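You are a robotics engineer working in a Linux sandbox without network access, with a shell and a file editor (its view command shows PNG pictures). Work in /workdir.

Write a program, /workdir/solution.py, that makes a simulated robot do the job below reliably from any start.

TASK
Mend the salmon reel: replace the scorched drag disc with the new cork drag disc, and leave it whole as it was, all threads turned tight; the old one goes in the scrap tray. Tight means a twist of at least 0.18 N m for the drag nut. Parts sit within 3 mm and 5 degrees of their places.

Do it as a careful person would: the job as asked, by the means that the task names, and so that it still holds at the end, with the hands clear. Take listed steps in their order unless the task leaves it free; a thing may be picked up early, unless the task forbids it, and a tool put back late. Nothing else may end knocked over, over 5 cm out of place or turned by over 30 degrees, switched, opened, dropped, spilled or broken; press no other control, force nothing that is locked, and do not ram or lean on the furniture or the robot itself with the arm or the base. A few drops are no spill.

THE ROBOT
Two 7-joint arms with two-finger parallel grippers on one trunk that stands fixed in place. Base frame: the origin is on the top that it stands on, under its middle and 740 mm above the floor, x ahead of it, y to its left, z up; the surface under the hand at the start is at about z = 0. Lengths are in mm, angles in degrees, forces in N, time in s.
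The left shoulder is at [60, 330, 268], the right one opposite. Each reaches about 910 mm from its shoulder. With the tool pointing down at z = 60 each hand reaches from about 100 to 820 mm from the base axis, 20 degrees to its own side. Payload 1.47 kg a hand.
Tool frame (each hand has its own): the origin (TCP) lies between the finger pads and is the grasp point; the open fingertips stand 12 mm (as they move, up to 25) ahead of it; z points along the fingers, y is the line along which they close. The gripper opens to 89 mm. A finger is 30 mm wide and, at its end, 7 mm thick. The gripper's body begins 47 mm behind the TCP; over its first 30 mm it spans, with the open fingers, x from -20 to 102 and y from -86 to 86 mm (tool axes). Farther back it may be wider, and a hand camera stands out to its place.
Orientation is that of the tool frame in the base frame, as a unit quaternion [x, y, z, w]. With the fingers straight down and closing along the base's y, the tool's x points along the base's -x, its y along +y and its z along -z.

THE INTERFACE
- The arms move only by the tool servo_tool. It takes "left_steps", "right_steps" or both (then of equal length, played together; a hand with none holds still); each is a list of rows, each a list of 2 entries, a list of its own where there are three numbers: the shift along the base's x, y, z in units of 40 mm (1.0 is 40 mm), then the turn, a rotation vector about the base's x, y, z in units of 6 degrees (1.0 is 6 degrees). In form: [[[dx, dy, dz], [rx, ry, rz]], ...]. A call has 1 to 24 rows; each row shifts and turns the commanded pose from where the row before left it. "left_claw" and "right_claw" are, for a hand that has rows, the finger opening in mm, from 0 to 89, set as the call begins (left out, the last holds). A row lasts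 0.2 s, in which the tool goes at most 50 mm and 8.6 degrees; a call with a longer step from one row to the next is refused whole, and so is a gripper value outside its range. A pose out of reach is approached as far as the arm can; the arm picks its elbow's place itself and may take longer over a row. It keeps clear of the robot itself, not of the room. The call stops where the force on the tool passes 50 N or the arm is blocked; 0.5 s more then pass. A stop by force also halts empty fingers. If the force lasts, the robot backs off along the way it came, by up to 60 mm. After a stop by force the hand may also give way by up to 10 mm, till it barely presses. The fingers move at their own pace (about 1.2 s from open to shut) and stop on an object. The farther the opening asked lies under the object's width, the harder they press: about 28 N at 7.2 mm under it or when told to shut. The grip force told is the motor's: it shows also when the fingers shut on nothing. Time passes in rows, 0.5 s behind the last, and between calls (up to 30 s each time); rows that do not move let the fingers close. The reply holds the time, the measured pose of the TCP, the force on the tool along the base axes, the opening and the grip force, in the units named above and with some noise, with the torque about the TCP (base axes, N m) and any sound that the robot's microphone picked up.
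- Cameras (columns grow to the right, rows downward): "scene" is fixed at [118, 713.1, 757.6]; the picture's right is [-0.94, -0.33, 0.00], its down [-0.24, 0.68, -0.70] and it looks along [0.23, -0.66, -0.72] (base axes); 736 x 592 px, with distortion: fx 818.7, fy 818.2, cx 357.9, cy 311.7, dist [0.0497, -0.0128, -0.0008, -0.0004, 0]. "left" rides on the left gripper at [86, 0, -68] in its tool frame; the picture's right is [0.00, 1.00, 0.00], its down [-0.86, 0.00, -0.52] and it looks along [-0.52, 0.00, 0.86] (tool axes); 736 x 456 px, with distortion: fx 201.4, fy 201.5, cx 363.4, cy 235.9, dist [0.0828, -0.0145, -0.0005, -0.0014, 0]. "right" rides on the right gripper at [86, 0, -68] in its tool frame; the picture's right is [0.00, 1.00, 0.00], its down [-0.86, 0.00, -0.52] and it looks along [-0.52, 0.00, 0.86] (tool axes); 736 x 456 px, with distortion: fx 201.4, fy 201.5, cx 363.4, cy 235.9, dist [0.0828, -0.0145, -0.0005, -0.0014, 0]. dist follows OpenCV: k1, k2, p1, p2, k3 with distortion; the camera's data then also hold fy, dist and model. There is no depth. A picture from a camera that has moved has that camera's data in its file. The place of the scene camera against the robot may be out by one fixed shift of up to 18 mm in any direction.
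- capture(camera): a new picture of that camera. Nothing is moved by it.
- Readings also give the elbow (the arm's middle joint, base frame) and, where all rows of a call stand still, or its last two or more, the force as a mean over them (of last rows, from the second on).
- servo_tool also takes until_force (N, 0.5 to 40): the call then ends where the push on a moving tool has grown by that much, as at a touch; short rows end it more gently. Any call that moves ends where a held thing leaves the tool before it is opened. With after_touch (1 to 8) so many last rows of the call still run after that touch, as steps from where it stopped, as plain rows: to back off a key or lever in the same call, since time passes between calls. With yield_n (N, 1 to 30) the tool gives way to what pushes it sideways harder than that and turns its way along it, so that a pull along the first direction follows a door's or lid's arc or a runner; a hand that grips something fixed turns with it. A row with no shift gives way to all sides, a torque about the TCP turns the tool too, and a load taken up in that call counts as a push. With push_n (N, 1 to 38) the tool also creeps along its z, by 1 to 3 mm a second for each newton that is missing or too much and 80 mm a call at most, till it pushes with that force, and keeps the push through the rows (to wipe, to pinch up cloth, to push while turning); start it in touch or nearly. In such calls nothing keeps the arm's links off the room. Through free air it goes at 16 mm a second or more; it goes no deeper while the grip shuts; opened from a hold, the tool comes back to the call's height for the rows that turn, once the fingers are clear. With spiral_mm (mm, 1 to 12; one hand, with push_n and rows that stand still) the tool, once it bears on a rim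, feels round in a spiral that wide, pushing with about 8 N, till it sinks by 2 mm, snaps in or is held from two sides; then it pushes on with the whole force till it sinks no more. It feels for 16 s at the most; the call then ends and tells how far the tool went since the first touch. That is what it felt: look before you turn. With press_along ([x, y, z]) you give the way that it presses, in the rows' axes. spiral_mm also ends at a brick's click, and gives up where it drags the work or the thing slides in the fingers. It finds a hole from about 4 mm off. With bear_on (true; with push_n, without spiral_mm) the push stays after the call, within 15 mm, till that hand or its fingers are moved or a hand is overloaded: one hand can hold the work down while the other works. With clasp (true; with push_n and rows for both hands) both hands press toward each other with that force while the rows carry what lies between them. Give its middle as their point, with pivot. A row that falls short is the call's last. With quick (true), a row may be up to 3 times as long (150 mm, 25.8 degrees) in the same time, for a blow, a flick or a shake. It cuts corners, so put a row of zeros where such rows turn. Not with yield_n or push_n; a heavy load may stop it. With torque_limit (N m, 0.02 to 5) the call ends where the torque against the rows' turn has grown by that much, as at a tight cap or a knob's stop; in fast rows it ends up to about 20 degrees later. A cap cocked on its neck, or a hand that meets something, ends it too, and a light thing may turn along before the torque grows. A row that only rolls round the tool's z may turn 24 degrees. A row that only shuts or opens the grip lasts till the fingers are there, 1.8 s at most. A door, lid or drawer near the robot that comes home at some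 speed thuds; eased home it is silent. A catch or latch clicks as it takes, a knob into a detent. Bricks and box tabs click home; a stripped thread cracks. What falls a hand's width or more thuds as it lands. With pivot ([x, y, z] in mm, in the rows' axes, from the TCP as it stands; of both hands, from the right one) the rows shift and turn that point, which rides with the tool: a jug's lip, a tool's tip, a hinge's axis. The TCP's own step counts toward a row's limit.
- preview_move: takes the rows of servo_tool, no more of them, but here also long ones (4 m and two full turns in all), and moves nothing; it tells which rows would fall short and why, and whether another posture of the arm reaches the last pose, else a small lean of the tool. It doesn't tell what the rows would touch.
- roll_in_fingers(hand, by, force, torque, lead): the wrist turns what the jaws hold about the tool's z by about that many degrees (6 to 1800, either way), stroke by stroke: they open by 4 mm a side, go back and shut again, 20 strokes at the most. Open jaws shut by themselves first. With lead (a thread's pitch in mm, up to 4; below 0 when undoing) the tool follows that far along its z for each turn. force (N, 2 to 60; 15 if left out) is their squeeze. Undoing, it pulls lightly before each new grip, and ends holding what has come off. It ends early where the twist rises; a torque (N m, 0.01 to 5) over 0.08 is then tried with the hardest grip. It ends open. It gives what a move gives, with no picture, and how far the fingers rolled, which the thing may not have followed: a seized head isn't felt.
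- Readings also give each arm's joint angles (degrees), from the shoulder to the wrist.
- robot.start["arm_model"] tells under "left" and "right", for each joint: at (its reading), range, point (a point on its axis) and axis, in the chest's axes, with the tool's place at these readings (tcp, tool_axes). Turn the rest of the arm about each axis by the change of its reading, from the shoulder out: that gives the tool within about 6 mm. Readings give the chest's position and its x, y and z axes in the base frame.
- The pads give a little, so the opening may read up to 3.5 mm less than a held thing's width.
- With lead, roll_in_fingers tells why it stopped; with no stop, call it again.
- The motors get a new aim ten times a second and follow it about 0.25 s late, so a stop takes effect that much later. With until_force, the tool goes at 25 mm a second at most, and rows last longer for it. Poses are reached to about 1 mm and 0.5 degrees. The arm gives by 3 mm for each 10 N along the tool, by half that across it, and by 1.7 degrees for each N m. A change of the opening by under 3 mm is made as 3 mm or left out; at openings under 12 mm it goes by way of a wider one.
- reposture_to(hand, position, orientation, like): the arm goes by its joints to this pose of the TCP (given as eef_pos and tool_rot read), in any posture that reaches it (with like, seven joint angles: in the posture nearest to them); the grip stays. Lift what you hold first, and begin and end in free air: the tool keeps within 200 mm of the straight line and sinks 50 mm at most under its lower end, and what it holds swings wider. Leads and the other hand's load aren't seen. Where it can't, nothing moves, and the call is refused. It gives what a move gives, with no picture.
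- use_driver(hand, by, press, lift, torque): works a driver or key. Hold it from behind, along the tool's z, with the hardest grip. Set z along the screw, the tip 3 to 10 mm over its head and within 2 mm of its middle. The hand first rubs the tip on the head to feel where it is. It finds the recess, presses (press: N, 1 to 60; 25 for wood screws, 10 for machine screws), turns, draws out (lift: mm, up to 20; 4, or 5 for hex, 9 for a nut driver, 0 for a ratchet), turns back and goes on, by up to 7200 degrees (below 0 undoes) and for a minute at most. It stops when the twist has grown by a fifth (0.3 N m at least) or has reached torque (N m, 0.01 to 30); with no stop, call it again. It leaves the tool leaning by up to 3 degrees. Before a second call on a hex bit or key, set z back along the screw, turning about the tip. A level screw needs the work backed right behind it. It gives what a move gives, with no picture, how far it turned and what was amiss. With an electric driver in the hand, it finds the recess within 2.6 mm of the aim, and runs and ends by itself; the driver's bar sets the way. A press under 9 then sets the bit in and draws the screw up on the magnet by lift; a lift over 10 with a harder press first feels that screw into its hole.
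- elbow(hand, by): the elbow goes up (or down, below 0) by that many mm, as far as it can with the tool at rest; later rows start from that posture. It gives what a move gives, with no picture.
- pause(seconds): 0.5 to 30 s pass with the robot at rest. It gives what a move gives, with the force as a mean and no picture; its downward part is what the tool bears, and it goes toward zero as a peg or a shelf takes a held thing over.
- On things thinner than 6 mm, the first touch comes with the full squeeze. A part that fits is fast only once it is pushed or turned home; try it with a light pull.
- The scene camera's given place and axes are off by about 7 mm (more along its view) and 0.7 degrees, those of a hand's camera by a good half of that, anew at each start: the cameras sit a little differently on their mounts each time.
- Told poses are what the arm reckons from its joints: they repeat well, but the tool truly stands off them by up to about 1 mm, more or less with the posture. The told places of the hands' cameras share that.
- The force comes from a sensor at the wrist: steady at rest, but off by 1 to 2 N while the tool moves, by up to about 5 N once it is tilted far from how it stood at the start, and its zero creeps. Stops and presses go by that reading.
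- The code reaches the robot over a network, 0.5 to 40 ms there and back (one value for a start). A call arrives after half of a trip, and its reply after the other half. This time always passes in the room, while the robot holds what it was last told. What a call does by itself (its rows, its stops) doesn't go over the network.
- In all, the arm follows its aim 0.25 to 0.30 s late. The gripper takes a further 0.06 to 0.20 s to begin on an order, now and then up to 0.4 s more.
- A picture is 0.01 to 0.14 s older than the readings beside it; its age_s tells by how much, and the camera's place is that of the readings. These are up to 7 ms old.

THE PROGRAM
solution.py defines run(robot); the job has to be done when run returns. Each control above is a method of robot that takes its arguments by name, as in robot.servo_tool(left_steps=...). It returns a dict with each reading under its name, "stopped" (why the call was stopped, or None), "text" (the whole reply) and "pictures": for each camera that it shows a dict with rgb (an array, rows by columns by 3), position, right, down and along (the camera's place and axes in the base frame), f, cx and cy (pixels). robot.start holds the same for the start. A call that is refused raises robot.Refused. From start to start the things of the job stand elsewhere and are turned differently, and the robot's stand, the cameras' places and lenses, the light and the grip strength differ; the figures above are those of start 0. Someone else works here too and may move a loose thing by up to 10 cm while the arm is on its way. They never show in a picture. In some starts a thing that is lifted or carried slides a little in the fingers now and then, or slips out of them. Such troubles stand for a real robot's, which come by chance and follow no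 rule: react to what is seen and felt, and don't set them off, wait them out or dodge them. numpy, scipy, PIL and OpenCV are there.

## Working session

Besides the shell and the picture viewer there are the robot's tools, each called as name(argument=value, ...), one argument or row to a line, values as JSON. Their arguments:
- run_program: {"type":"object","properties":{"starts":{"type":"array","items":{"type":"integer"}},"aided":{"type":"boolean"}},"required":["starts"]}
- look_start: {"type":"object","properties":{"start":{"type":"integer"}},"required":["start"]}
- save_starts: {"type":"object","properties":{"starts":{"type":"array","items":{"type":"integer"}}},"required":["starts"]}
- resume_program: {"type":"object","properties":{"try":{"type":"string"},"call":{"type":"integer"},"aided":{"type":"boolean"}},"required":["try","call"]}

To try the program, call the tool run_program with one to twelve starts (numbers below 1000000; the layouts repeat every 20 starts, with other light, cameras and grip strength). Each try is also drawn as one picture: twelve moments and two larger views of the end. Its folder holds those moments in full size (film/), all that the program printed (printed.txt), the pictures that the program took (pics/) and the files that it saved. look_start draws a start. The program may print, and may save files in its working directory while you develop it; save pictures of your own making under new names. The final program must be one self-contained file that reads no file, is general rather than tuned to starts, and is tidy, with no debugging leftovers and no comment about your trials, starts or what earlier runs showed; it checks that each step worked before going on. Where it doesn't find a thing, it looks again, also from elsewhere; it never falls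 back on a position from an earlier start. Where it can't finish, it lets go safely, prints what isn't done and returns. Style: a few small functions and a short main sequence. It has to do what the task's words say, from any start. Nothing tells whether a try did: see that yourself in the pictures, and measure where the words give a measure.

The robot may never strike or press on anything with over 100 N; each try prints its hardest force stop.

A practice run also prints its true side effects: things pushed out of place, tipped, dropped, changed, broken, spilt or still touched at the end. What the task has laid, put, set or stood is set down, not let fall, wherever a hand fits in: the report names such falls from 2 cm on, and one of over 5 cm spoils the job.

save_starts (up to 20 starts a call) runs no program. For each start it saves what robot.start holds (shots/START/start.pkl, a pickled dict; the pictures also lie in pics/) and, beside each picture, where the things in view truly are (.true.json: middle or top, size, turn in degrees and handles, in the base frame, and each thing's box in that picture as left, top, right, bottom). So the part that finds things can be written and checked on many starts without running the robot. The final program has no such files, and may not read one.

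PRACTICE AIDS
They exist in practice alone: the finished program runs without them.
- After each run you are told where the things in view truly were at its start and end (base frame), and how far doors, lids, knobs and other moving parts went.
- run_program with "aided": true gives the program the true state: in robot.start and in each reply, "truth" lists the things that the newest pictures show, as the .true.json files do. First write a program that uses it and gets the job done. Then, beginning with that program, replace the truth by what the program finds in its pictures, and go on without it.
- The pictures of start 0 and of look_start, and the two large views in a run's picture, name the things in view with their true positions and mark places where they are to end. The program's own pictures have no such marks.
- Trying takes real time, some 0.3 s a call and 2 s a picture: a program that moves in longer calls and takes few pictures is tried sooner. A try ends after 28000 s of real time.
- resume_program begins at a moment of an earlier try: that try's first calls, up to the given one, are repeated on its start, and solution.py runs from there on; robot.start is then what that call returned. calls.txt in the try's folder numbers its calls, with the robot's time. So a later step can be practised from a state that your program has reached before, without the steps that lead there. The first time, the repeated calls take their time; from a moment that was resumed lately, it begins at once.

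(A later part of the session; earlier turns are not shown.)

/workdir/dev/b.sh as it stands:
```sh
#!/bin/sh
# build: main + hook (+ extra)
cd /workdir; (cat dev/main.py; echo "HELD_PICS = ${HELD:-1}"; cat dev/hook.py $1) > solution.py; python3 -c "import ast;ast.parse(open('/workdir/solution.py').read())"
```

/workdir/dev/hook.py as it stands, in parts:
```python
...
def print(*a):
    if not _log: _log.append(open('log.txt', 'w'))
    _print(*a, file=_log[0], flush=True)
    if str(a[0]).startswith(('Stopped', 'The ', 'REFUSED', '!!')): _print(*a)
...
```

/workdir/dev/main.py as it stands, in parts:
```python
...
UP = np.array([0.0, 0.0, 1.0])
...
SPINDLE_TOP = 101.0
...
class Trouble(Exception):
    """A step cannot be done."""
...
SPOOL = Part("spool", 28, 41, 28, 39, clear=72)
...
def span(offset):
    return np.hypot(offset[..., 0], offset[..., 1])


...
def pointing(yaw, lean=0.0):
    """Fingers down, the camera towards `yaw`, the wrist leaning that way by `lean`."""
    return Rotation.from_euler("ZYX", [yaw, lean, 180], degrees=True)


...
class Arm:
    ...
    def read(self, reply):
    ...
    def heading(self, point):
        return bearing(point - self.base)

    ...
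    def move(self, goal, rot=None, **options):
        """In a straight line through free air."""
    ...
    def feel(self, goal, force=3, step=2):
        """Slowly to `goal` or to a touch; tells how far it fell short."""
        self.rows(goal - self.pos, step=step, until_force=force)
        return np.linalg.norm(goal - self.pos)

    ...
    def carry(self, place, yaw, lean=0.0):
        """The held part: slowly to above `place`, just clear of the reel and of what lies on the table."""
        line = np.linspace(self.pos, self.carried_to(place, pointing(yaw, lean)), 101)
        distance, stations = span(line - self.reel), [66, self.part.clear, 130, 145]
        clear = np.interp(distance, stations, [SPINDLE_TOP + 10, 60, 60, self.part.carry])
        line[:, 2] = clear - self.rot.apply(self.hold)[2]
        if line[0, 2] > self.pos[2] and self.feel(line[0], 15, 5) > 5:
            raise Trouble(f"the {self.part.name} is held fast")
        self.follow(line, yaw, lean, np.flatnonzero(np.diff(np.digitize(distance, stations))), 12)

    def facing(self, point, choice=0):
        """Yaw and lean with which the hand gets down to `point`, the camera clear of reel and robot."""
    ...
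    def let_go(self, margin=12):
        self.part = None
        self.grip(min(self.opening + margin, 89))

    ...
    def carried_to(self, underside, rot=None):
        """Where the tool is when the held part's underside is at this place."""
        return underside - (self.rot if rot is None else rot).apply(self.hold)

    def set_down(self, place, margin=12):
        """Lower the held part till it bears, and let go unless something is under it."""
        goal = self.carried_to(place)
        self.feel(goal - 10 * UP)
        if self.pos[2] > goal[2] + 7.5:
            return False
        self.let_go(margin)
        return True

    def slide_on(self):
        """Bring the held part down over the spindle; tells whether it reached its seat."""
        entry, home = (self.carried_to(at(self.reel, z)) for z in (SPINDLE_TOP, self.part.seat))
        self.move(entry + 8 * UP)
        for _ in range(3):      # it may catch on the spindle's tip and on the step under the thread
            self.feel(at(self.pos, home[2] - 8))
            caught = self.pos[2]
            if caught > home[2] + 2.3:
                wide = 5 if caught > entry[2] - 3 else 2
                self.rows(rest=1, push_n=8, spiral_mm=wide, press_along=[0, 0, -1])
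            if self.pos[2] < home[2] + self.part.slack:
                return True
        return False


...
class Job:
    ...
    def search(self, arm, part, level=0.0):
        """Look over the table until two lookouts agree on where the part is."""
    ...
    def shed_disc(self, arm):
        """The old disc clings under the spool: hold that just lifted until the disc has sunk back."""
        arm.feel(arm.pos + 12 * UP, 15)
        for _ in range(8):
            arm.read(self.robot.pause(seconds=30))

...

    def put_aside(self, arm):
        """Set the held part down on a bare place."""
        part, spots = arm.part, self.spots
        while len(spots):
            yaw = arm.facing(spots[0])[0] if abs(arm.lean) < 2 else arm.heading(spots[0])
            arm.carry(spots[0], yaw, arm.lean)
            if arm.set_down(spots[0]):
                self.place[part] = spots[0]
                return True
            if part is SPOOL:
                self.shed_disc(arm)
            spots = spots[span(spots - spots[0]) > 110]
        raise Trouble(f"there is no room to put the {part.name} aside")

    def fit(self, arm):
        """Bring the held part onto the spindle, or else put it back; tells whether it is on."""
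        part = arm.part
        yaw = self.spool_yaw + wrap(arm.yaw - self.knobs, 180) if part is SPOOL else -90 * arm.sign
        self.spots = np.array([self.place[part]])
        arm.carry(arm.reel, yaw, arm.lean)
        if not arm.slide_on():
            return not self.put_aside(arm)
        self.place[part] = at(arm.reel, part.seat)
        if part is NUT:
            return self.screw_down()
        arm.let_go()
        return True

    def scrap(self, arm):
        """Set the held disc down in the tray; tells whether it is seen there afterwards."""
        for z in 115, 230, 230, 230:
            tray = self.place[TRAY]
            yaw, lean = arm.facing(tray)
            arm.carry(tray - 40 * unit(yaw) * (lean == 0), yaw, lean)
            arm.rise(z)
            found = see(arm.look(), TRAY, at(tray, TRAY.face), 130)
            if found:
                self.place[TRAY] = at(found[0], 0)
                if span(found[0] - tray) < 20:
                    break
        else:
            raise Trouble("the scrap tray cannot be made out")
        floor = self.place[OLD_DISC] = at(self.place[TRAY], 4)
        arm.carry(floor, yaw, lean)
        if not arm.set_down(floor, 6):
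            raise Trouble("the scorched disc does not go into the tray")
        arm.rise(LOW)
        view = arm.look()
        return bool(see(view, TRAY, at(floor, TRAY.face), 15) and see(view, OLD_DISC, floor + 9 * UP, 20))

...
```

```bash
cd /workdir; python3 - <<'E'
s=open('dev/main.py').read()
def rep(a,b,n=1):
    global s
    assert s.count(a)==n,(a,s.count(a))
    s=s.replace(a,b)
rep('''self.carried_to(place, pointing(yaw, lean)), 101)''','''self.carried_to(place, pointing(yaw, lean)), 5001)''')
rep('''[SPINDLE_TOP + 10, 60, 60, self.part.carry]''','''[SPINDLE_TOP + 15, 60, 60, self.part.carry]''')
rep('''self.move(entry + 8 * UP)''','''self.move(entry + 15 * UP)''')
rep('''    def set_down(self, place, margin=12):
        """Lower the held part till it bears, and let go unless something is under it."""
        goal = self.carried_to(place)
        self.feel(goal - 10 * UP)
        if self.pos[2] > goal[2] + 7.5:
            return False
        self.let_go(margin)
        return True
''','''    def lower(self, place):
        """Lower the held part till it bears; tells how far above `place` that was."""
        return self.feel(self.carried_to(place) - 10 * UP) - 10
''')
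a=s.index('    def put_aside'); b=s.index('    def fit(')
s=s[:a]+'''    def put_aside(self, arm):
        """Set the held part down on a bare place; on a second one if it bears too soon on the first."""
        part, spots = arm.part, self.spots
        if not len(spots):
            raise Trouble(f"there is no room to put the {part.name} aside")
        spots = [spots[0], *spots[span(spots - spots[0]) > 110][:1]]
        for spot in spots:
            arm.carry(spot, arm.facing(spot)[0] if abs(arm.lean) < 2 else arm.heading(spot), arm.lean)
            if arm.lower(spot) < 7.5 or spot is spots[-1]:
                break
            if part is SPOOL:
                self.shed_disc(arm)
        arm.let_go()
        self.place[part] = spot
        return True

'''+s[b:]
rep('''        if not arm.set_down(floor, 6):
            raise Trouble("the scorched disc does not go into the tray")
''','''        if arm.lower(floor) > 13:
            raise Trouble("the scorched disc does not go into the tray")
        arm.let_go(6)
''')
open('dev/main.py','w').write(s)
E
grep -n "def find_room" -A12 dev/main.py; HELD=0 dev/b.sh
```

```text
539:    def find_room(self, arm, part):
540-        """Look for bare places beside the reel, short of the leaflet; the best is kept for the spool."""
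541-        arm.travel(np.array([280, arm.reel[1] + 230 * arm.sign, HIGH]), 0)
542-        points, room = bare_table(arm.look())
543-        reach, offset = span(points - arm.base), points - arm.reel
544-        handy = (reach > 215) & (reach < 520) & (offset[:, 1] * arm.sign > 140) & (points[:, 0] > 160)
545-        order = np.argsort(span(offset) + 30 * np.maximum(offset[:, 0] - 90, 0))
546-        self.spots = points[order][(handy & (room > 66))[order]]
547-        if part is not SPOOL and len(self.spots):
548-            self.spots = self.spots[span(self.spots - self.spots[0]) > 110]
549-
550-    def locate(self, arm, part, attempt):
551-        """Look at a loose part from two heights and end above it; tells whether it is there."""
```

run_program(
  starts=[103,106,108,112,113,114,115,116,117,118,119,120],
  aided=false,
)

```text
start 103: the program ran to its end; ended at 947 s after 471 calls; force stops 0; side effects: none; picture: runs/048_start103/film.png
truly, at the start (base frame, mm): cork drag disc middle [114.0, 107.0, 18.0], turned -89.0 degrees; reel spool middle [260.0, 0.0, 64.0], turned -90.0 degrees; thrust collar middle [260.0, 0.0, 84.0], turned -90.0 degrees; drag nut middle [260.0, 0.0, 101.0], turned -90.0 degrees; reel scrap top [330.0, -310.0, 4.0], turned -90.0 degrees; scrap tray middle [330.0, -310.0, 11.0], turned -90.0 degrees; reel leaflet middle [582.0, -9.0, 133.0], turned -78.0 degrees; disc rest middle [114.0, 107.0, 7.0], turned -89.0 degrees
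truly, at the end (base frame, mm): cork drag disc middle [260.0, 0.0, 37.0], turned -135.0 degrees; reel spool middle [260.0, 0.0, 65.0], turned -90.0 degrees; thrust collar middle [260.0, 0.0, 84.0], turned -90.0 degrees; drag nut middle [260.0, 0.0, 101.0], turned 62.0 degrees; scorched drag disc middle [331.0, -310.0, 9.0], turned -90.0 degrees; reel scrap top [330.0, -310.0, 4.0], turned -90.0 degrees; disc rest middle [114.0, 107.0, 7.0], turned -89.0 degrees; reel leaflet middle [582.0, -9.0, 133.0], turned -78.0 degrees; scrap tray middle [330.0, -310.0, 11.0], turned -90.0 degrees
The reel is mended.

start 106: the program ran to its end; ended at 985 s after 496 calls; force stops 0; side effects: none; picture: runs/048_start106/film.png
truly, at the start (base frame, mm): cork drag disc middle [193.0, 204.0, 18.0], turned -87.0 degrees; reel spool middle [160.0, 50.0, 64.0], turned -90.0 degrees; drag nut middle [160.0, 50.0, 101.0], turned -90.0 degrees; reel scrap top [230.0, -260.0, 4.0], turned -90.0 degrees; reel leaflet middle [485.0, -56.0, 133.0], turned -99.0 degrees; disc rest middle [193.0, 204.0, 7.0], turned -87.0 degrees; scrap tray middle [230.0, -260.0, 11.0], turned -90.0 degrees
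truly, at the end (base frame, mm): cork drag disc middle [160.0, 50.0, 37.0], turned -45.0 degrees; reel spool middle [160.0, 50.0, 65.0], turned -90.0 degrees; drag nut middle [160.0, 50.0, 101.0], turned 70.0 degrees; scorched drag disc middle [229.0, -261.0, 9.0], turned -89.0 degrees; reel scrap top [230.0, -260.0, 4.0], turned -90.0 degrees; disc rest middle [193.0, 204.0, 7.0], turned -87.0 degrees; reel leaflet middle [485.0, -56.0, 133.0], turned -99.0 degrees; scrap tray middle [230.0, -260.0, 11.0], turned -90.0 degrees
The reel is mended.

start 108: the program ran to its end; ended at 1001 s after 500 calls; force stops 0; side effects: none; picture: runs/048_start108/film.png
truly, at the start (base frame, mm): cork drag disc middle [231.0, 158.0, 18.0], turned -78.0 degrees; reel spool middle [210.0, -50.0, 64.0], turned -90.0 degrees; thrust collar middle [210.0, -50.0, 84.0], turned -90.0 degrees; drag nut middle [210.0, -50.0, 101.0], turned -90.0 degrees; reel scrap top [280.0, -360.0, 4.0], turned -90.0 degrees; reel leaflet middle [477.0, 56.0, 133.0], turned -81.0 degrees; scrap tray middle [280.0, -360.0, 11.0], turned -90.0 degrees; disc rest middle [231.0, 158.0, 7.0], turned -78.0 degrees
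truly, at the end (base frame, mm): cork drag disc middle [210.0, -50.0, 37.0], turned -77.0 degrees; reel spool middle [210.0, -50.0, 65.0], turned -90.0 degrees; thrust collar middle [210.0, -50.0, 84.0], turned -69.0 degrees; drag nut middle [210.0, -50.0, 101.0], turned 63.0 degrees; scorched drag disc middle [281.0, -360.0, 9.0], turned -90.0 degrees; reel scrap top [280.0, -360.0, 4.0], turned -90.0 degrees; disc rest middle [231.0, 158.0, 7.0], turned -78.0 degrees; reel leaflet middle [477.0, 56.0, 133.0], turned -81.0 degrees; scrap tray middle [280.0, -360.0, 11.0], turned -90.0 degrees
The thrust collar has slipped out of the fingers.
The reel is mended.

start 112: the program ran to its end; ended at 988 s after 497 calls; force stops 0; side effects: none; picture: runs/048_start112/film.png
truly, at the start (base frame, mm): cork drag disc middle [193.0, 263.0, 18.0], turned -87.0 degrees; reel spool middle [260.0, 0.0, 64.0], turned -90.0 degrees; thrust collar middle [260.0, 0.0, 84.0], turned -90.0 degrees; drag nut middle [260.0, 0.0, 101.0], turned -90.0 degrees; reel scrap top [330.0, -310.0, 4.0], turned -90.0 degrees; scrap tray middle [330.0, -310.0, 11.0], turned -90.0 degrees; reel leaflet middle [565.0, 115.0, 133.0], turned -101.0 degrees; disc rest middle [193.0, 263.0, 7.0], turned -87.0 degrees
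truly, at the end (base frame, mm): cork drag disc middle [260.0, 0.0, 37.0], turned -150.0 degrees; reel spool middle [260.0, 0.0, 65.0], turned -90.0 degrees; thrust collar middle [260.0, 0.0, 84.0], turned -91.0 degrees; drag nut middle [260.0, 0.0, 101.0], turned 52.0 degrees; scorched drag disc middle [330.0, -313.0, 9.0], turned -88.0 degrees; reel scrap top [330.0, -310.0, 4.0], turned -90.0 degrees; reel leaflet middle [565.0, 115.0, 133.0], turned -101.0 degrees; disc rest middle [193.0, 263.0, 7.0], turned -87.0 degrees; scrap tray middle [330.0, -310.0, 11.0], turned -90.0 degrees
The reel is mended.

start 113: the program ran to its end; ended at 1017 s after 507 calls; force stops 0; side effects: none; picture: runs/048_start113/film.png
truly, at the start (base frame, mm): cork drag disc middle [78.0, 217.0, 18.0], turned -90.0 degrees; reel spool middle [160.0, 0.0, 64.0], turned -90.0 degrees; thrust collar middle [160.0, 0.0, 84.0], turned -90.0 degrees; drag nut middle [160.0, 0.0, 101.0], turned -90.0 degrees; reel scrap top [230.0, -310.0, 4.0], turned -90.0 degrees; reel leaflet middle [485.0, -104.0, 133.0], turned -81.0 degrees; scrap tray middle [230.0, -310.0, 11.0], turned -90.0 degrees
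truly, at the end (base frame, mm): cork drag disc middle [160.0, 0.0, 37.0], turned -101.0 degrees; reel spool middle [160.0, 0.0, 65.0], turned -90.0 degrees; thrust collar middle [160.0, 0.0, 84.0], turned -92.0 degrees; drag nut middle [160.0, 0.0, 101.0], turned 47.0 degrees; scorched drag disc middle [232.0, -310.0, 9.0], turned -172.0 degrees; reel scrap top [230.0, -310.0, 4.0], turned -90.0 degrees; disc rest middle [78.0, 217.0, 7.0], turned -90.0 degrees; reel leaflet middle [485.0, -104.0, 133.0], turned -81.0 degrees; scrap tray middle [230.0, -310.0, 11.0], turned -90.0 degrees
The reel is mended.

start 114: the program ran to its end; ended at 1051 s after 529 calls; force stops 0; side effects: none; picture: runs/048_start114/film.png
truly, at the start (base frame, mm): cork drag disc middle [134.0, 201.0, 18.0], turned -86.0 degrees; reel spool middle [160.0, 50.0, 64.0], turned -90.0 degrees; thrust collar middle [160.0, 50.0, 84.0], turned -90.0 degrees; drag nut middle [160.0, 50.0, 101.0], turned -90.0 degrees; reel scrap top [230.0, -260.0, 4.0], turned -90.0 degrees; reel leaflet middle [450.0, 134.0, 133.0], turned -110.0 degrees; scrap tray middle [230.0, -260.0, 11.0], turned -90.0 degrees; disc rest middle [134.0, 201.0, 7.0], turned -86.0 degrees
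truly, at the end (base frame, mm): cork drag disc middle [160.0, 50.0, 37.0], turned -105.0 degrees; reel spool middle [160.0, 50.0, 65.0], turned -90.0 degrees; thrust collar middle [160.0, 50.0, 84.0], turned -92.0 degrees; drag nut middle [160.0, 50.0, 101.0], turned 72.0 degrees; scorched drag disc middle [232.0, -262.0, 9.0], turned -89.0 degrees; reel scrap top [230.0, -260.0, 4.0], turned -90.0 degrees; disc rest middle [134.0, 201.0, 7.0], turned -86.0 degrees; reel leaflet middle [450.0, 134.0, 133.0], turned -110.0 degrees; scrap tray middle [230.0, -260.0, 11.0], turned -90.0 degrees
The reel is mended.

start 115: the program ran to its end; ended at 951 s after 474 calls; force stops 0; side effects: none; picture: runs/048_start115/film.png
truly, at the start (base frame, mm): cork drag disc middle [256.0, 280.0, 18.0], turned -113.0 degrees; reel spool middle [260.0, 0.0, 64.0], turned -90.0 degrees; thrust collar middle [260.0, 0.0, 84.0], turned -90.0 degrees; drag nut middle [260.0, 0.0, 101.0], turned -90.0 degrees; reel scrap top [330.0, -310.0, 4.0], turned -90.0 degrees; reel leaflet middle [545.0, -124.0, 133.0], turned -96.0 degrees; scrap tray middle [330.0, -310.0, 11.0], turned -90.0 degrees; disc rest middle [256.0, 280.0, 7.0], turned -113.0 degrees
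truly, at the end (base frame, mm): cork drag disc middle [260.0, 0.0, 37.0], turned -112.0 degrees; reel spool middle [260.0, 0.0, 65.0], turned -90.0 degrees; drag nut middle [260.0, 0.0, 101.0], turned 61.0 degrees; scorched drag disc middle [331.0, -311.0, 9.0], turned -90.0 degrees; reel scrap top [330.0, -310.0, 4.0], turned -90.0 degrees; reel leaflet middle [545.0, -124.0, 133.0], turned -96.0 degrees; disc rest middle [256.0, 280.0, 7.0], turned -113.0 degrees; scrap tray middle [330.0, -310.0, 11.0], turned -90.0 degrees
The reel is mended.

start 116: the program ran to its end; ended at 951 s after 472 calls; force stops 0; side effects: none; picture: runs/048_start116/film.png
truly, at the start (base frame, mm): cork drag disc middle [216.0, 323.0, 18.0], turned -99.0 degrees; reel spool middle [210.0, 50.0, 64.0], turned -90.0 degrees; thrust collar middle [210.0, 50.0, 84.0], turned -90.0 degrees; drag nut middle [210.0, 50.0, 101.0], turned -90.0 degrees; reel scrap top [280.0, -260.0, 4.0], turned -90.0 degrees; reel leaflet middle [528.0, -38.0, 133.0], turned -86.0 degrees; scrap tray middle [280.0, -260.0, 11.0], turned -90.0 degrees; disc rest middle [216.0, 323.0, 7.0], turned -99.0 degrees
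truly, at the end (base frame, mm): cork drag disc middle [210.0, 50.0, 37.0], turned 166.0 degrees; reel spool middle [210.0, 50.0, 65.0], turned -90.0 degrees; thrust collar middle [210.0, 50.0, 84.0], turned -90.0 degrees; drag nut middle [210.0, 50.0, 101.0], turned 55.0 degrees; scorched drag disc middle [282.0, -260.0, 9.0], turned -90.0 degrees; reel scrap top [280.0, -260.0, 4.0], turned -90.0 degrees; reel leaflet middle [528.0, -38.0, 133.0], turned -86.0 degrees; disc rest middle [216.0, 323.0, 7.0], turned -99.0 degrees; scrap tray middle [280.0, -260.0, 11.0], turned -90.0 degrees
The reel is mended.

start 117: the program ran to its end; ended at 978 s after 496 calls; force stops 0; side effects: none; picture: runs/048_start117/film.png
truly, at the start (base frame, mm): cork drag disc middle [167.0, 272.0, 18.0], turned -94.0 degrees; reel spool middle [210.0, 0.0, 64.0], turned -90.0 degrees; thrust collar middle [210.0, 0.0, 84.0], turned -90.0 degrees; drag nut middle [210.0, 0.0, 101.0], turned -90.0 degrees; reel scrap top [280.0, -310.0, 4.0], turned -90.0 degrees; reel leaflet middle [514.0, 5.0, 133.0], turned -103.0 degrees; scrap tray middle [280.0, -310.0, 11.0], turned -90.0 degrees; disc rest middle [167.0, 272.0, 7.0], turned -94.0 degrees
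truly, at the end (base frame, mm): cork drag disc middle [210.0, 0.0, 37.0], turned -157.0 degrees; reel spool middle [210.0, 0.0, 65.0], turned -90.0 degrees; thrust collar middle [210.0, 0.0, 84.0], turned -97.0 degrees; drag nut middle [210.0, 0.0, 101.0], turned 51.0 degrees; scorched drag disc middle [280.0, -313.0, 9.0], turned -89.0 degrees; reel scrap top [280.0, -310.0, 4.0], turned -90.0 degrees; reel leaflet middle [514.0, 5.0, 133.0], turned -103.0 degrees; disc rest middle [167.0, 272.0, 7.0], turned -94.0 degrees; scrap tray middle [280.0, -310.0, 11.0], turned -90.0 degrees
The reel is mended.

start 118: the program ran to its end; ended at 1031 s after 533 calls; force stops 0; side effects: none; picture: runs/048_start118/film.png
truly, at the start (base frame, mm): cork drag disc middle [178.0, 285.0, 18.0], turned -94.0 degrees; reel spool middle [210.0, 0.0, 64.0], turned -90.0 degrees; thrust collar middle [210.0, 0.0, 84.0], turned -90.0 degrees; drag nut middle [210.0, 0.0, 101.0], turned -90.0 degrees; reel scrap top [280.0, -310.0, 4.0], turned -90.0 degrees; reel leaflet middle [430.0, 76.0, 133.0], turned -83.0 degrees; scrap tray middle [280.0, -310.0, 11.0], turned -90.0 degrees; disc rest middle [178.0, 285.0, 7.0], turned -94.0 degrees
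truly, at the end (base frame, mm): cork drag disc middle [210.0, 0.0, 37.0], turned -164.0 degrees; reel spool middle [210.0, 0.0, 65.0], turned -91.0 degrees; thrust collar middle [210.0, 0.0, 84.0], turned -90.0 degrees; drag nut middle [210.0, 0.0, 101.0], turned 47.0 degrees; scorched drag disc middle [281.0, -310.0, 9.0], turned -91.0 degrees; reel scrap top [280.0, -310.0, 4.0], turned -90.0 degrees; reel leaflet middle [430.0, 76.0, 133.0], turned -83.0 degrees; disc rest middle [178.0, 285.0, 7.0], turned -94.0 degrees; scrap tray middle [280.0, -310.0, 11.0], turned -90.0 degrees
The spool has slipped out of the fingers.
The reel is mended.

start 119: the program ran to its end; ended at 1246 s after 503 calls; force stops 0; side effects: none; picture: runs/048_start119/film.png
truly, at the start (base frame, mm): cork drag disc middle [201.0, 325.0, 18.0], turned -92.0 degrees; reel spool middle [210.0, 150.0, 64.0], turned -90.0 degrees; thrust collar middle [210.0, 150.0, 84.0], turned -90.0 degrees; drag nut middle [210.0, 150.0, 101.0], turned -90.0 degrees; reel scrap top [280.0, -160.0, 4.0], turned -90.0 degrees; reel leaflet middle [524.0, 63.0, 133.0], turned -88.0 degrees; disc rest middle [201.0, 325.0, 7.0], turned -92.0 degrees; scrap tray middle [280.0, -160.0, 11.0], turned -90.0 degrees
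truly, at the end (base frame, mm): cork drag disc middle [210.0, 150.0, 37.0], turned -180.0 degrees; reel spool middle [210.0, 150.0, 65.0], turned -90.0 degrees; drag nut middle [210.0, 150.0, 101.0], turned 58.0 degrees; scorched drag disc middle [281.0, -160.0, 9.0], turned -98.0 degrees; reel scrap top [280.0, -160.0, 4.0], turned -90.0 degrees; disc rest middle [201.0, 325.0, 7.0], turned -92.0 degrees; reel leaflet middle [524.0, 63.0, 133.0], turned -88.0 degrees; scrap tray middle [280.0, -160.0, 11.0], turned -90.0 degrees
The spool has slipped out of the fingers.
The scorched disc has slipped out of the fingers.
The scorched disc has slipped out of the fingers.
The reel is mended.

start 120: the program ran to its end; ended at 970 s after 468 calls; force stops 0; side effects: none; picture: runs/048_start120/film.png
truly, at the start (base frame, mm): cork drag disc middle [279.0, 315.0, 18.0], turned -116.0 degrees; reel spool middle [260.0, 100.0, 64.0], turned -90.0 degrees; thrust collar middle [260.0, 100.0, 84.0], turned -90.0 degrees; drag nut middle [260.0, 100.0, 101.0], turned -90.0 degrees; reel scrap top [330.0, -210.0, 4.0], turned -90.0 degrees; reel leaflet middle [493.0, 119.0, 133.0], turned -100.0 degrees; disc rest middle [279.0, 315.0, 7.0], turned -116.0 degrees; scrap tray middle [330.0, -210.0, 11.0], turned -90.0 degrees
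truly, at the end (base frame, mm): cork drag disc middle [260.0, 100.0, 37.0], turned -114.0 degrees; reel spool middle [260.0, 100.0, 65.0], turned -89.0 degrees; thrust collar middle [260.0, 100.0, 84.0], turned -90.0 degrees; drag nut middle [260.0, 100.0, 101.0], turned 52.0 degrees; scorched drag disc middle [329.0, -211.0, 9.0], turned -91.0 degrees; reel scrap top [330.0, -210.0, 4.0], turned -90.0 degrees; reel leaflet middle [493.0, 119.0, 133.0], turned -100.0 degrees; disc rest middle [279.0, 315.0, 7.0], turned -116.0 degrees; scrap tray middle [330.0, -210.0, 11.0], turned -90.0 degrees
The reel is mended.
```

```bash
cd /workdir; cat > dev/audit.py <<'E'
import sys,re,glob,numpy as np
for d in [x for g in sys.argv[1:] for x in sorted(glob.glob(g))]:
    L=open(d+'/log.txt').read().split('\n')
    tw=[float(re.search(r'\] t(-?[\d.]+)',l)[1]) for l in L if '/pull_tight' in l]
    top=[l.split()[-1][:5] for l in L if '== nut_top' in l]
    so=[re.search(r"\('(.*?)', (\w+), array\(\[(.*?)\]",l).groups() for l in L if '== slide_on' in l]
    print(d[5:],'twist',tw[-3:],'top',top,' '.join(f"{a.split()[-1][:3]}{'' if b=='True' else '!FAIL'}:{c.split(',')[-1].strip()}" for a,b,c in so))
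    for l in L:
        m=re.match(r'\s*\d+\s+\d+ [lr] (\S+)\s+\[.*?\] e\[.*?\] f\[(.*?)\]',l)
        if m and (m[1].endswith(('/move','follow','elbow')) and np.linalg.norm([float(x) for x in m[2].split()])>5 or np.linalg.norm([float(x) for x in m[2].split()])>22): print('     ',l[:150])
        if 'slipped' in l or 'REFUSED' in l or 'sound' in l or 'thud' in l: print('     ',l[:150])
E
python3 dev/audit.py 'runs/048*'
```

```text
048_start103 twist [0.44, 0.58, 0.57] top ['111.9'] dis:0.2 spo:-0.7 col:-0. nut:-0.1
048_start106 twist [0.41, 0.46, 0.51] top ['112.5'] dis:1.3 spo:-0.5 col:-0.3 nut:-0.5
048_start108 twist [0.56, 0.42, 0.35] top ['113.3'] dis:0.9 spo:-0.5 col:2.4 nut:0.1
      The thrust collar has slipped out of the fingers.
048_start112 twist [0.49, 0.24, 0.45] top ['112.4'] dis:-1. spo:-0.5 col:-0.1 nut:-0.4
048_start113 twist [0.21, 0.42, 0.56] top ['112.6'] dis:-0.4 spo:-0.3 col:-1.2 nut:0.1
048_start114 twist [0.43, 0.48, 0.34] top ['112.5'] dis!FAIL:54.9 dis:-0.2 spo:-0.3 col:-0.8 nut:0.
048_start115 twist [0.41, 0.36, 0.58] top ['112.8'] dis:1.8 spo:-0.4 col:-0.4 nut:0.2
048_start116 twist [0.45, 0.68, 0.48] top ['112.2'] dis:-0.9 spo:0.2 col:-0.2 nut:-0.1
048_start117 twist [0.35, 0.58, 0.63] top ['112.1'] dis:-0.5 spo:-0.3 col:-0.1 nut:-0.1
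048_start118 twist [0.18, 0.35, 0.52] top ['112.5'] dis:-0.4 spo:0. col:-0.2 nut:2.
      The spool has slipped out of the fingers.
048_start119 twist [0.36, 0.54, 0.67] top ['112.6'] dis:-0.4 spo:-0.1 col:-0.1 nut:-0.1
      The spool has slipped out of the fingers.
      The scorched disc has slipped out of the fingers.
      The scorched disc has slipped out of the fingers.
048_start120 twist [0.39, 0.51, 0.58] top ['112.9'] dis:1. spo:0.4 col:-0.1 nut:0.1
```

View /workdir/runs/048_start119/film.png

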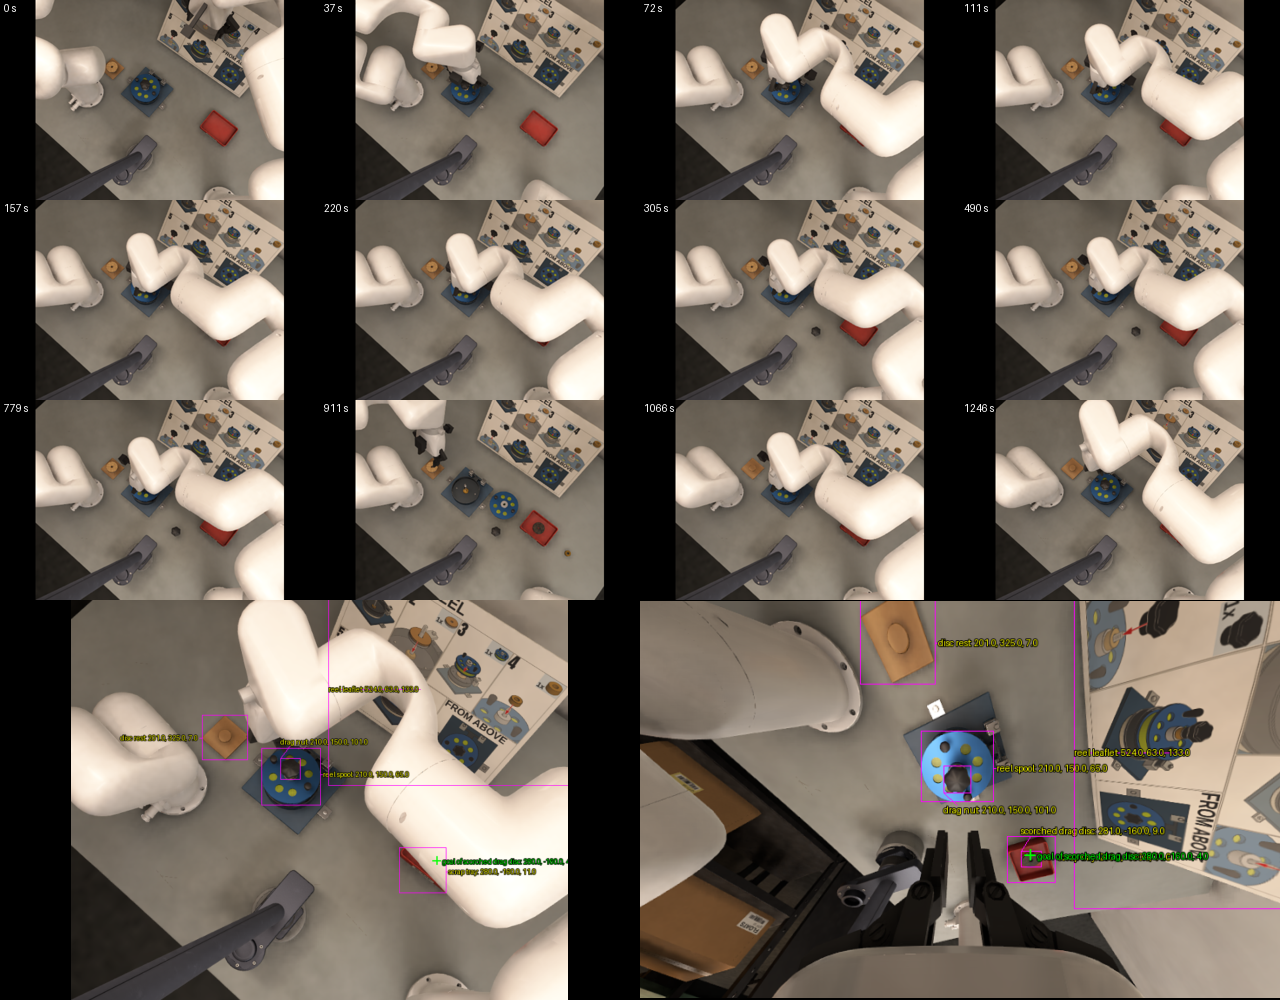

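```bash
cd /workdir && wc dev/main.py && sed -n 1,330p dev/main.py
```

```text
  840  4657 38427 dev/main.py
"""Replace the scorched drag disc of a salmon reel.

The right hand takes the reel apart and puts it together; the left hand fits the
cork disc. Lengths are in mm, angles in degrees, places in the base frame.
"""
from copy import copy
from dataclasses import dataclass
from functools import cached_property

import cv2
import numpy as np
from scipy.optimize import least_squares
from scipy.spatial.transform import Rotation

UP = np.array([0.0, 0.0, 1.0])
HIGH, LOW = 370.0, 165.0    # heights of an empty hand: over the leaflet, over the reel
SPINDLE_TOP = 101.0
HOLE_RING = 34.0            # radius of the ring of holes in the spool's face
REST_TOP = 13.0             # height of the rest on which the cork disc waits
YAW_MIN, YAW_MAX = -75.0, 90.0      # a stroke on the nut keeps the camera off the robot
TIGHT = 0.30                # N m

# Features of a picture, as weights of log red, log green and log blue.
DARK, WARM, RED, YELLOW = (0, -1, 0), (1, 0, -1), (1, -1, 0), (0, 1, -1)


class Trouble(Exception):
    """A step cannot be done."""


class Slipped(Exception):
    """The held part has left the fingers."""


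@dataclass(eq=False)
class Part:
    """Heights count from the part's underside."""
    name: str
    width: float            # where the fingers take it
    seat: float             # how high its underside lies on the spindle (the nut: unscrewed)
    grip: float             # height of the fingertips on it
    face: float             # height of the mark by which it is seen
    slack: float = 10       # how much too high it may seem on its seat, having slid in the fingers
    carry: float = 36       # how high it is carried over the table
    clear: float = 120      # how far from the spindle it may come down to the height of the frame


NUT = Part("drag nut", 36, 96.5, 8, 17, slack=4.3)
COLLAR = Part("thrust collar", 22, 80, 1.5, 9, slack=6)
SPOOL = Part("spool", 28, 41, 28, 39, clear=72)
NEW_DISC = Part("cork disc", 46, 32, -3, 9)
OLD_DISC = Part("scorched disc", 46, 32, -3, 9, carry=60)
TRAY = Part("scrap tray", 90, 0, 0, 18)
REEL = Part("reel", 112, 41, 0, 26)     # seen by the holes in its spool
NUT_TOP = 112.0             # in the whole reel


# ---------------------------------------------------------------- geometry

def at(point, z):
    return np.array([point[0], point[1], z], float)


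def unit(angle):
    angle = np.radians(angle)
    return np.stack([np.cos(angle), np.sin(angle), 0 * angle], -1)


def bearing(offset):
    return np.degrees(np.arctan2(offset[..., 1], offset[..., 0]))


def span(offset):
    return np.hypot(offset[..., 0], offset[..., 1])


def wrap(angle, period=360):
    return (angle + period / 2) % period - period / 2


def pointing(yaw, lean=0.0):
    """Fingers down, the camera towards `yaw`, the wrist leaning that way by `lean`."""
    return Rotation.from_euler("ZYX", [yaw, lean, 180], degrees=True)


def fingertip(opening):
    """How far the fingertips stand ahead of the tool's origin."""
    return np.sqrt(55**2 - (opening / 2 - 9)**2) - 30


# ------------------------------------------------------------------ seeing

class View:
    """A hand camera's picture, its pose corrected by `mount` (shift, turn)."""

    def __init__(self, picture, mount):
        self.picture = picture
        axes = np.array([picture["right"], picture["down"], picture["along"]]).T
        self.origin = picture["position"] + axes @ mount[:3]
        self.axes = axes @ Rotation.from_rotvec(mount[3:], degrees=True).as_matrix()

    def pixels(self, points):
        lens = self.picture
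        k1, k2, p1, p2, k3 = lens["dist"]
        local = (points - self.origin) @ self.axes
        x, y = (local[..., i] / np.maximum(local[..., 2], 1e-3) for i in (0, 1))
        r2 = np.minimum(x * x + y * y, 5)
        scale = 1 + k1 * r2 + k2 * r2**2 + k3 * r2**3
        u = x * scale + 2 * p1 * x * y + p2 * (r2 + 2 * x * x)
        v = y * scale + 2 * p2 * x * y + p1 * (r2 + 2 * y * y)
        return np.stack([lens["cx"] + lens["f"] * u, lens["cy"] + lens["fy"] * v], -1)

    @cached_property
    def image(self):
        """Log colours, less those of the table under the camera."""
        image = np.log(cv2.GaussianBlur(self.picture["rgb"].astype("f4"), (0, 0), 0.6) + 8)
        below = self.pixels(grid(at(self.origin, 0), 200, 5)).astype("f4")
        table = cv2.remap(image, below, None, cv2.INTER_NEAREST).reshape(-1, 3)
        return image - np.percentile(table[table[:, 0] > 0], 60, axis=0).astype("f4")

    def colours(self, points):
        """The image at a two-dimensional array of points; black outside the picture."""
        pixels = self.pixels(points).astype("f4")
        return cv2.remap(self.image, pixels, None, cv2.INTER_LINEAR, borderValue=(-3, -3, -3))

    def ring(self, centre, radius):
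        return self.colours(centre + radius * unit(np.arange(0.0, 360, 10))[None])[0]

    def on_level(self, point, z):
        """Where the line of sight through `point` meets the height z."""
        ray = point - self.origin
        return self.origin + ray * (z - self.origin[2]) / ray[..., 2:]

    def turned(self, turn, pivot):
        """The same picture, as of a world turned about `pivot`."""
        view = copy(self)
        view.origin, view.axes = pivot + turn.apply(self.origin - pivot), turn.as_matrix() @ self.axes
        return view


def grid(centre, half, cell):
    steps = np.arange(-half, half + cell / 2, cell)
    return centre + np.stack(np.broadcast_arrays(steps[:, None], steps[None], 0.0), -1)


def blobs(view, centre, half, feature, size, contrast, roundness=0.5):
    """Middles of the patches, `size` across, that stand out in `feature`; the clearest first."""
    cell = max(size / 40, half / 350)
    points = grid(centre, half + size, cell)
    image = view.colours(points) @ np.array(feature, "f4")
    window = np.ones((int(1.5 * size / cell) | 1,) * 2, "u1")
    image = cv2.morphologyEx(image, cv2.MORPH_TOPHAT, window)
    _, labels, stats, _ = cv2.connectedComponentsWithStats((image > contrast).astype("u1"))
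    nominal = np.pi * (size / cell / 2)**2
    found = []
    for label in np.flatnonzero(stats[1:, 4] > 0.3 * nominal) + 1:
        left, top, width, height, _ = stats[label]
        box = np.s_[top:top + height, left:left + width]
        patch = np.where(labels[box] == label, image[box], 0)
        peak = np.percentile(patch[patch > 0], 60)
        outline = cv2.convexHull(cv2.findNonZero((patch > peak / 2).astype("u1")))
        inside = points[box][cv2.fillConvexPoly(np.zeros(patch.shape, "u1"), outline, 1) > 0]
        if 0.5 < len(inside) / nominal < 1.7:
            narrow, wide = np.linalg.eigvalsh(np.cov(inside[:, :2].T))
            if narrow > roundness * wide and span(inside.mean(0) - centre) < half * 1.42:
                found.append((peak, inside.mean(0)))
    return [middle for _, middle in sorted(found, key=lambda blob: -blob[0])]


def see_holes(view, centre, half, roundness=0.6):
    """The holes in the spool's face, through which the yellow line shows."""
    holes = blobs(view, centre, half + HOLE_RING, YELLOW, 15, 0.22, roundness)
    return np.array([p for p in holes if np.median(view.ring(p, 3) @ YELLOW) > 0.15]).reshape(-1, 3)


def see_spool(view, centre, half):
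    """The middle of the level spool's face, the bearing of its knobs and its holes, or None."""
    holes = see_holes(view, centre, half)
    best = holes[:0]
    for a in holes:
        for b in holes[abs(span(holes - a) - 26) < 4]:
            guess = (a + b) / 2 + HOLE_RING * np.cos(np.pi / 8) * unit(bearing(b - a) + 90)
            on_ring = holes[abs(span(holes - guess) - HOLE_RING) < 5]
            if len(on_ring) > len(best):
                best, middle = on_ring, guess
    while len(best) >= 3:
        for _ in range(30):
            angles = bearing(best - middle)
            turn = np.degrees(np.angle(np.exp(8j * np.radians(angles)).sum())) / 8
            centres = best - HOLE_RING * unit(turn + 45 * np.round((angles - turn) / 45))
            middle = centres.mean(0)
        if span(centres - middle).max() < 2.5:
            lines = turn + 45.0 * np.arange(4)
            yellow = view.colours(middle + HOLE_RING * unit(np.array([lines, lines + 180]))) @ YELLOW
            return middle, lines[yellow.max(0).argmin()], best
        best = np.delete(best, span(centres - middle).argmax(), 0)
    return None


def spool_tilt(view, hub, face):
    """The tilt about the hub's top that puts most holes on their ring round `face`."""
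    def levelled(x):
        return view.turned(Rotation.from_rotvec([*-x, 0]), hub)

    def misfit(x, rays):
        level = levelled(x)
        return span(level.on_level(level.origin + rays @ level.axes.T, face[2]) - face) - HOLE_RING

    fits = []
    for guess in 0.35 * unit(np.arange(0.0, 360, 60))[:, :2]:
        level = levelled(guess)
        rays = (see_holes(level, face, 10, 0.3) - level.origin) @ level.axes
        if len(rays) >= 3:
            fit = least_squares(misfit, guess, loss="soft_l1", args=(rays,))
            fits.append((np.exp(-fit.fun**2 / 4).sum(), *fit.x, 0))
    return Rotation.from_rotvec(max(fits, default=[0] * 4)[1:])


def centred(view, point, radius):
    """`point` moved to the middle of the dark outline round it, which a shadow does not shift."""
    rays, radii = unit(np.arange(0.0, 360, 10)), np.arange(radius - 7, radius + 7, 0.5)
    for _ in range(6):
        light = np.exp(view.colours(point + radii[:, None, None] * rays)[..., 1])
        edges = radii[np.gradient(light, axis=0).argmax(0)]
        point = point + 2 * (edges[:, None] * rays).mean(0)
    return point


def shows_cork(view, point):
    return min(np.percentile(view.ring(point, radius) @ WARM, 25) for radius in (10, 17)) > 0.35


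def see(view, part, centre, half):
    """Where the part's mark may be on the level of `centre`; the likeliest place first."""
    def warmth(point, radius):
        return np.percentile(view.ring(point, radius) @ WARM, 25)

    def brassy(colours):    # warm, or white in a glare
        return np.percentile(np.maximum(colours @ WARM, colours[:, 0]), 20) > 0.2

    def step(point, inner, outer):
        return np.ptp([view.ring(point, radius) for radius in range(inner, outer + 1)], axis=0).max(-1)

    if part is REEL:
        return list(see_spool(view, centre, half) or [])[:1]
    if part is TRAY:
        return blobs(view, centre, half, RED, 115, 0.35, 0.3)
    if part is NUT:
        found = [centred(view, p, 18) for p in blobs(view, centre, half, DARK, 40, 0.4, 0.25)]
        return [p for p in found if np.percentile((view.ring(p, 14) - view.ring(p, 24)) @ DARK, 20) > 0.2]
    bores = blobs(view, centre, half, DARK, 9, 0.22, 0.3)
    if part is SPOOL:       # a bare hub on a blue face with yellow holes
        return [p for p in bores if warmth(p, 10) > -0.35 > np.median(view.ring(p, 24) @ WARM) and
                np.percentile(view.ring(p, HOLE_RING) @ YELLOW, 90) > 0.1]
    if part is COLLAR:
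        return [p for p in bores if brassy(view.ring(p, 7.5) - view.ring(p, 17))]
    grey = [p for p in bores if -0.15 < warmth(p, 14) < 0.4 and np.median(view.ring(p, 14) @ DARK) < 1.4 and
            np.percentile(step(p, 10, 18), 75) < 0.25 and np.percentile(step(p, 18, 29), 25) > 0.15]
    if part is NEW_DISC:    # its cork face, or else its steel back outside the red tray
        return ([p for p in bores if shows_cork(view, p)] or
                [p for p in grey if np.median(view.ring(p, 29) @ RED) < 0.35])
    return grey


def bare_table(view):
    """Places on the table, and how much bare table there is all round each."""
    points = grid(at(view.origin, 0), 420, 3)
    image = cv2.GaussianBlur(view.colours(points), (0, 0), 1)
    edges = np.hypot(*np.gradient(image, axis=(0, 1))).max(-1) > 0.05
    bare = ~edges & (image[..., 1] > -0.9) & (np.ptp(image, axis=-1) < 0.2)
    room = 3 * cv2.distanceTransform(bare.astype("u1"), cv2.DIST_L2, 5)
    return points.reshape(-1, 3), room.ravel()


# ------------------------------------------------------------------ moving

class Arm:
    def __init__(self, robot, side):
        self.robot, self.side = robot, side
        self.sign = 1 if side == "left" else -1
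        self.base = np.array([60.0, 330.0 * self.sign, 0.0])
        self.mount = np.zeros(6)    # correction of the camera's pose
        self.reel = None            # the spindle's axis as this arm reckons it
        self.part = None            # what the fingers hold
        self.hold = None            # the middle of its underside, in the tool's frame
        self.read(robot.start)

    def read(self, reply):
        self.pos = np.array(reply[self.side + "_eef_pos"], float)
        self.rot = Rotation.from_quat(reply[self.side + "_tool_rot"])
        self.yaw, self.lean, _ = self.rot.as_euler("ZYX", degrees=True)
        self.twist = reply[self.side + "_torque"][2]
        self.opening = reply[self.side + "_grip_width"]
        self.joints = reply[self.side + "_joint angles"]
        if self.part and not self.stopped_by(self.part):
            self.part = None
            raise Slipped
        return reply.get("stopped")

    def stopped_by(self, part):
        return -4 < self.opening - part.width < 2.5

    def heading(self, point):
        return bearing(point - self.base)

    def roll(self):
        """How far the wrist is rolled from having the camera face outwards."""
        wrist = self.sign * self.joints[6]
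        return wrist + wrap(self.yaw - self.heading(self.pos) - wrist)

    def rows(self, shift=0 * UP, turn=0 * UP, step=40, swing=8, rest=0, claw=None, **options):
        """Shift and turn evenly; tells why it was stopped, if it was."""
        count = int(np.ceil(max(np.linalg.norm(shift) / step, np.linalg.norm(turn) / swing, 1)))
        rows = [[list(shift / count / 40), list(turn / count / 6)]] * count + [[[0] * 3] * 2] * rest
        if claw is not None:
            options[self.side + "_claw"] = float(claw)
        for first in range(0, len(rows), 24):
            options[self.side + "_steps"] = rows[first:first + 24]
            stopped = self.read(self.robot.servo_tool(**options))
            if stopped:
                return stopped
        return None

    def move(self, goal, rot=None, **options):
        """In a straight line through free air."""
        for near in 3, 6, 6:
            turn = 0 * UP if rot is None else (rot * self.rot.inv()).as_rotvec(degrees=True)
            if self.rows(goal - self.pos, turn, **options):
                break
            if np.linalg.norm(goal - self.pos) < near:
```

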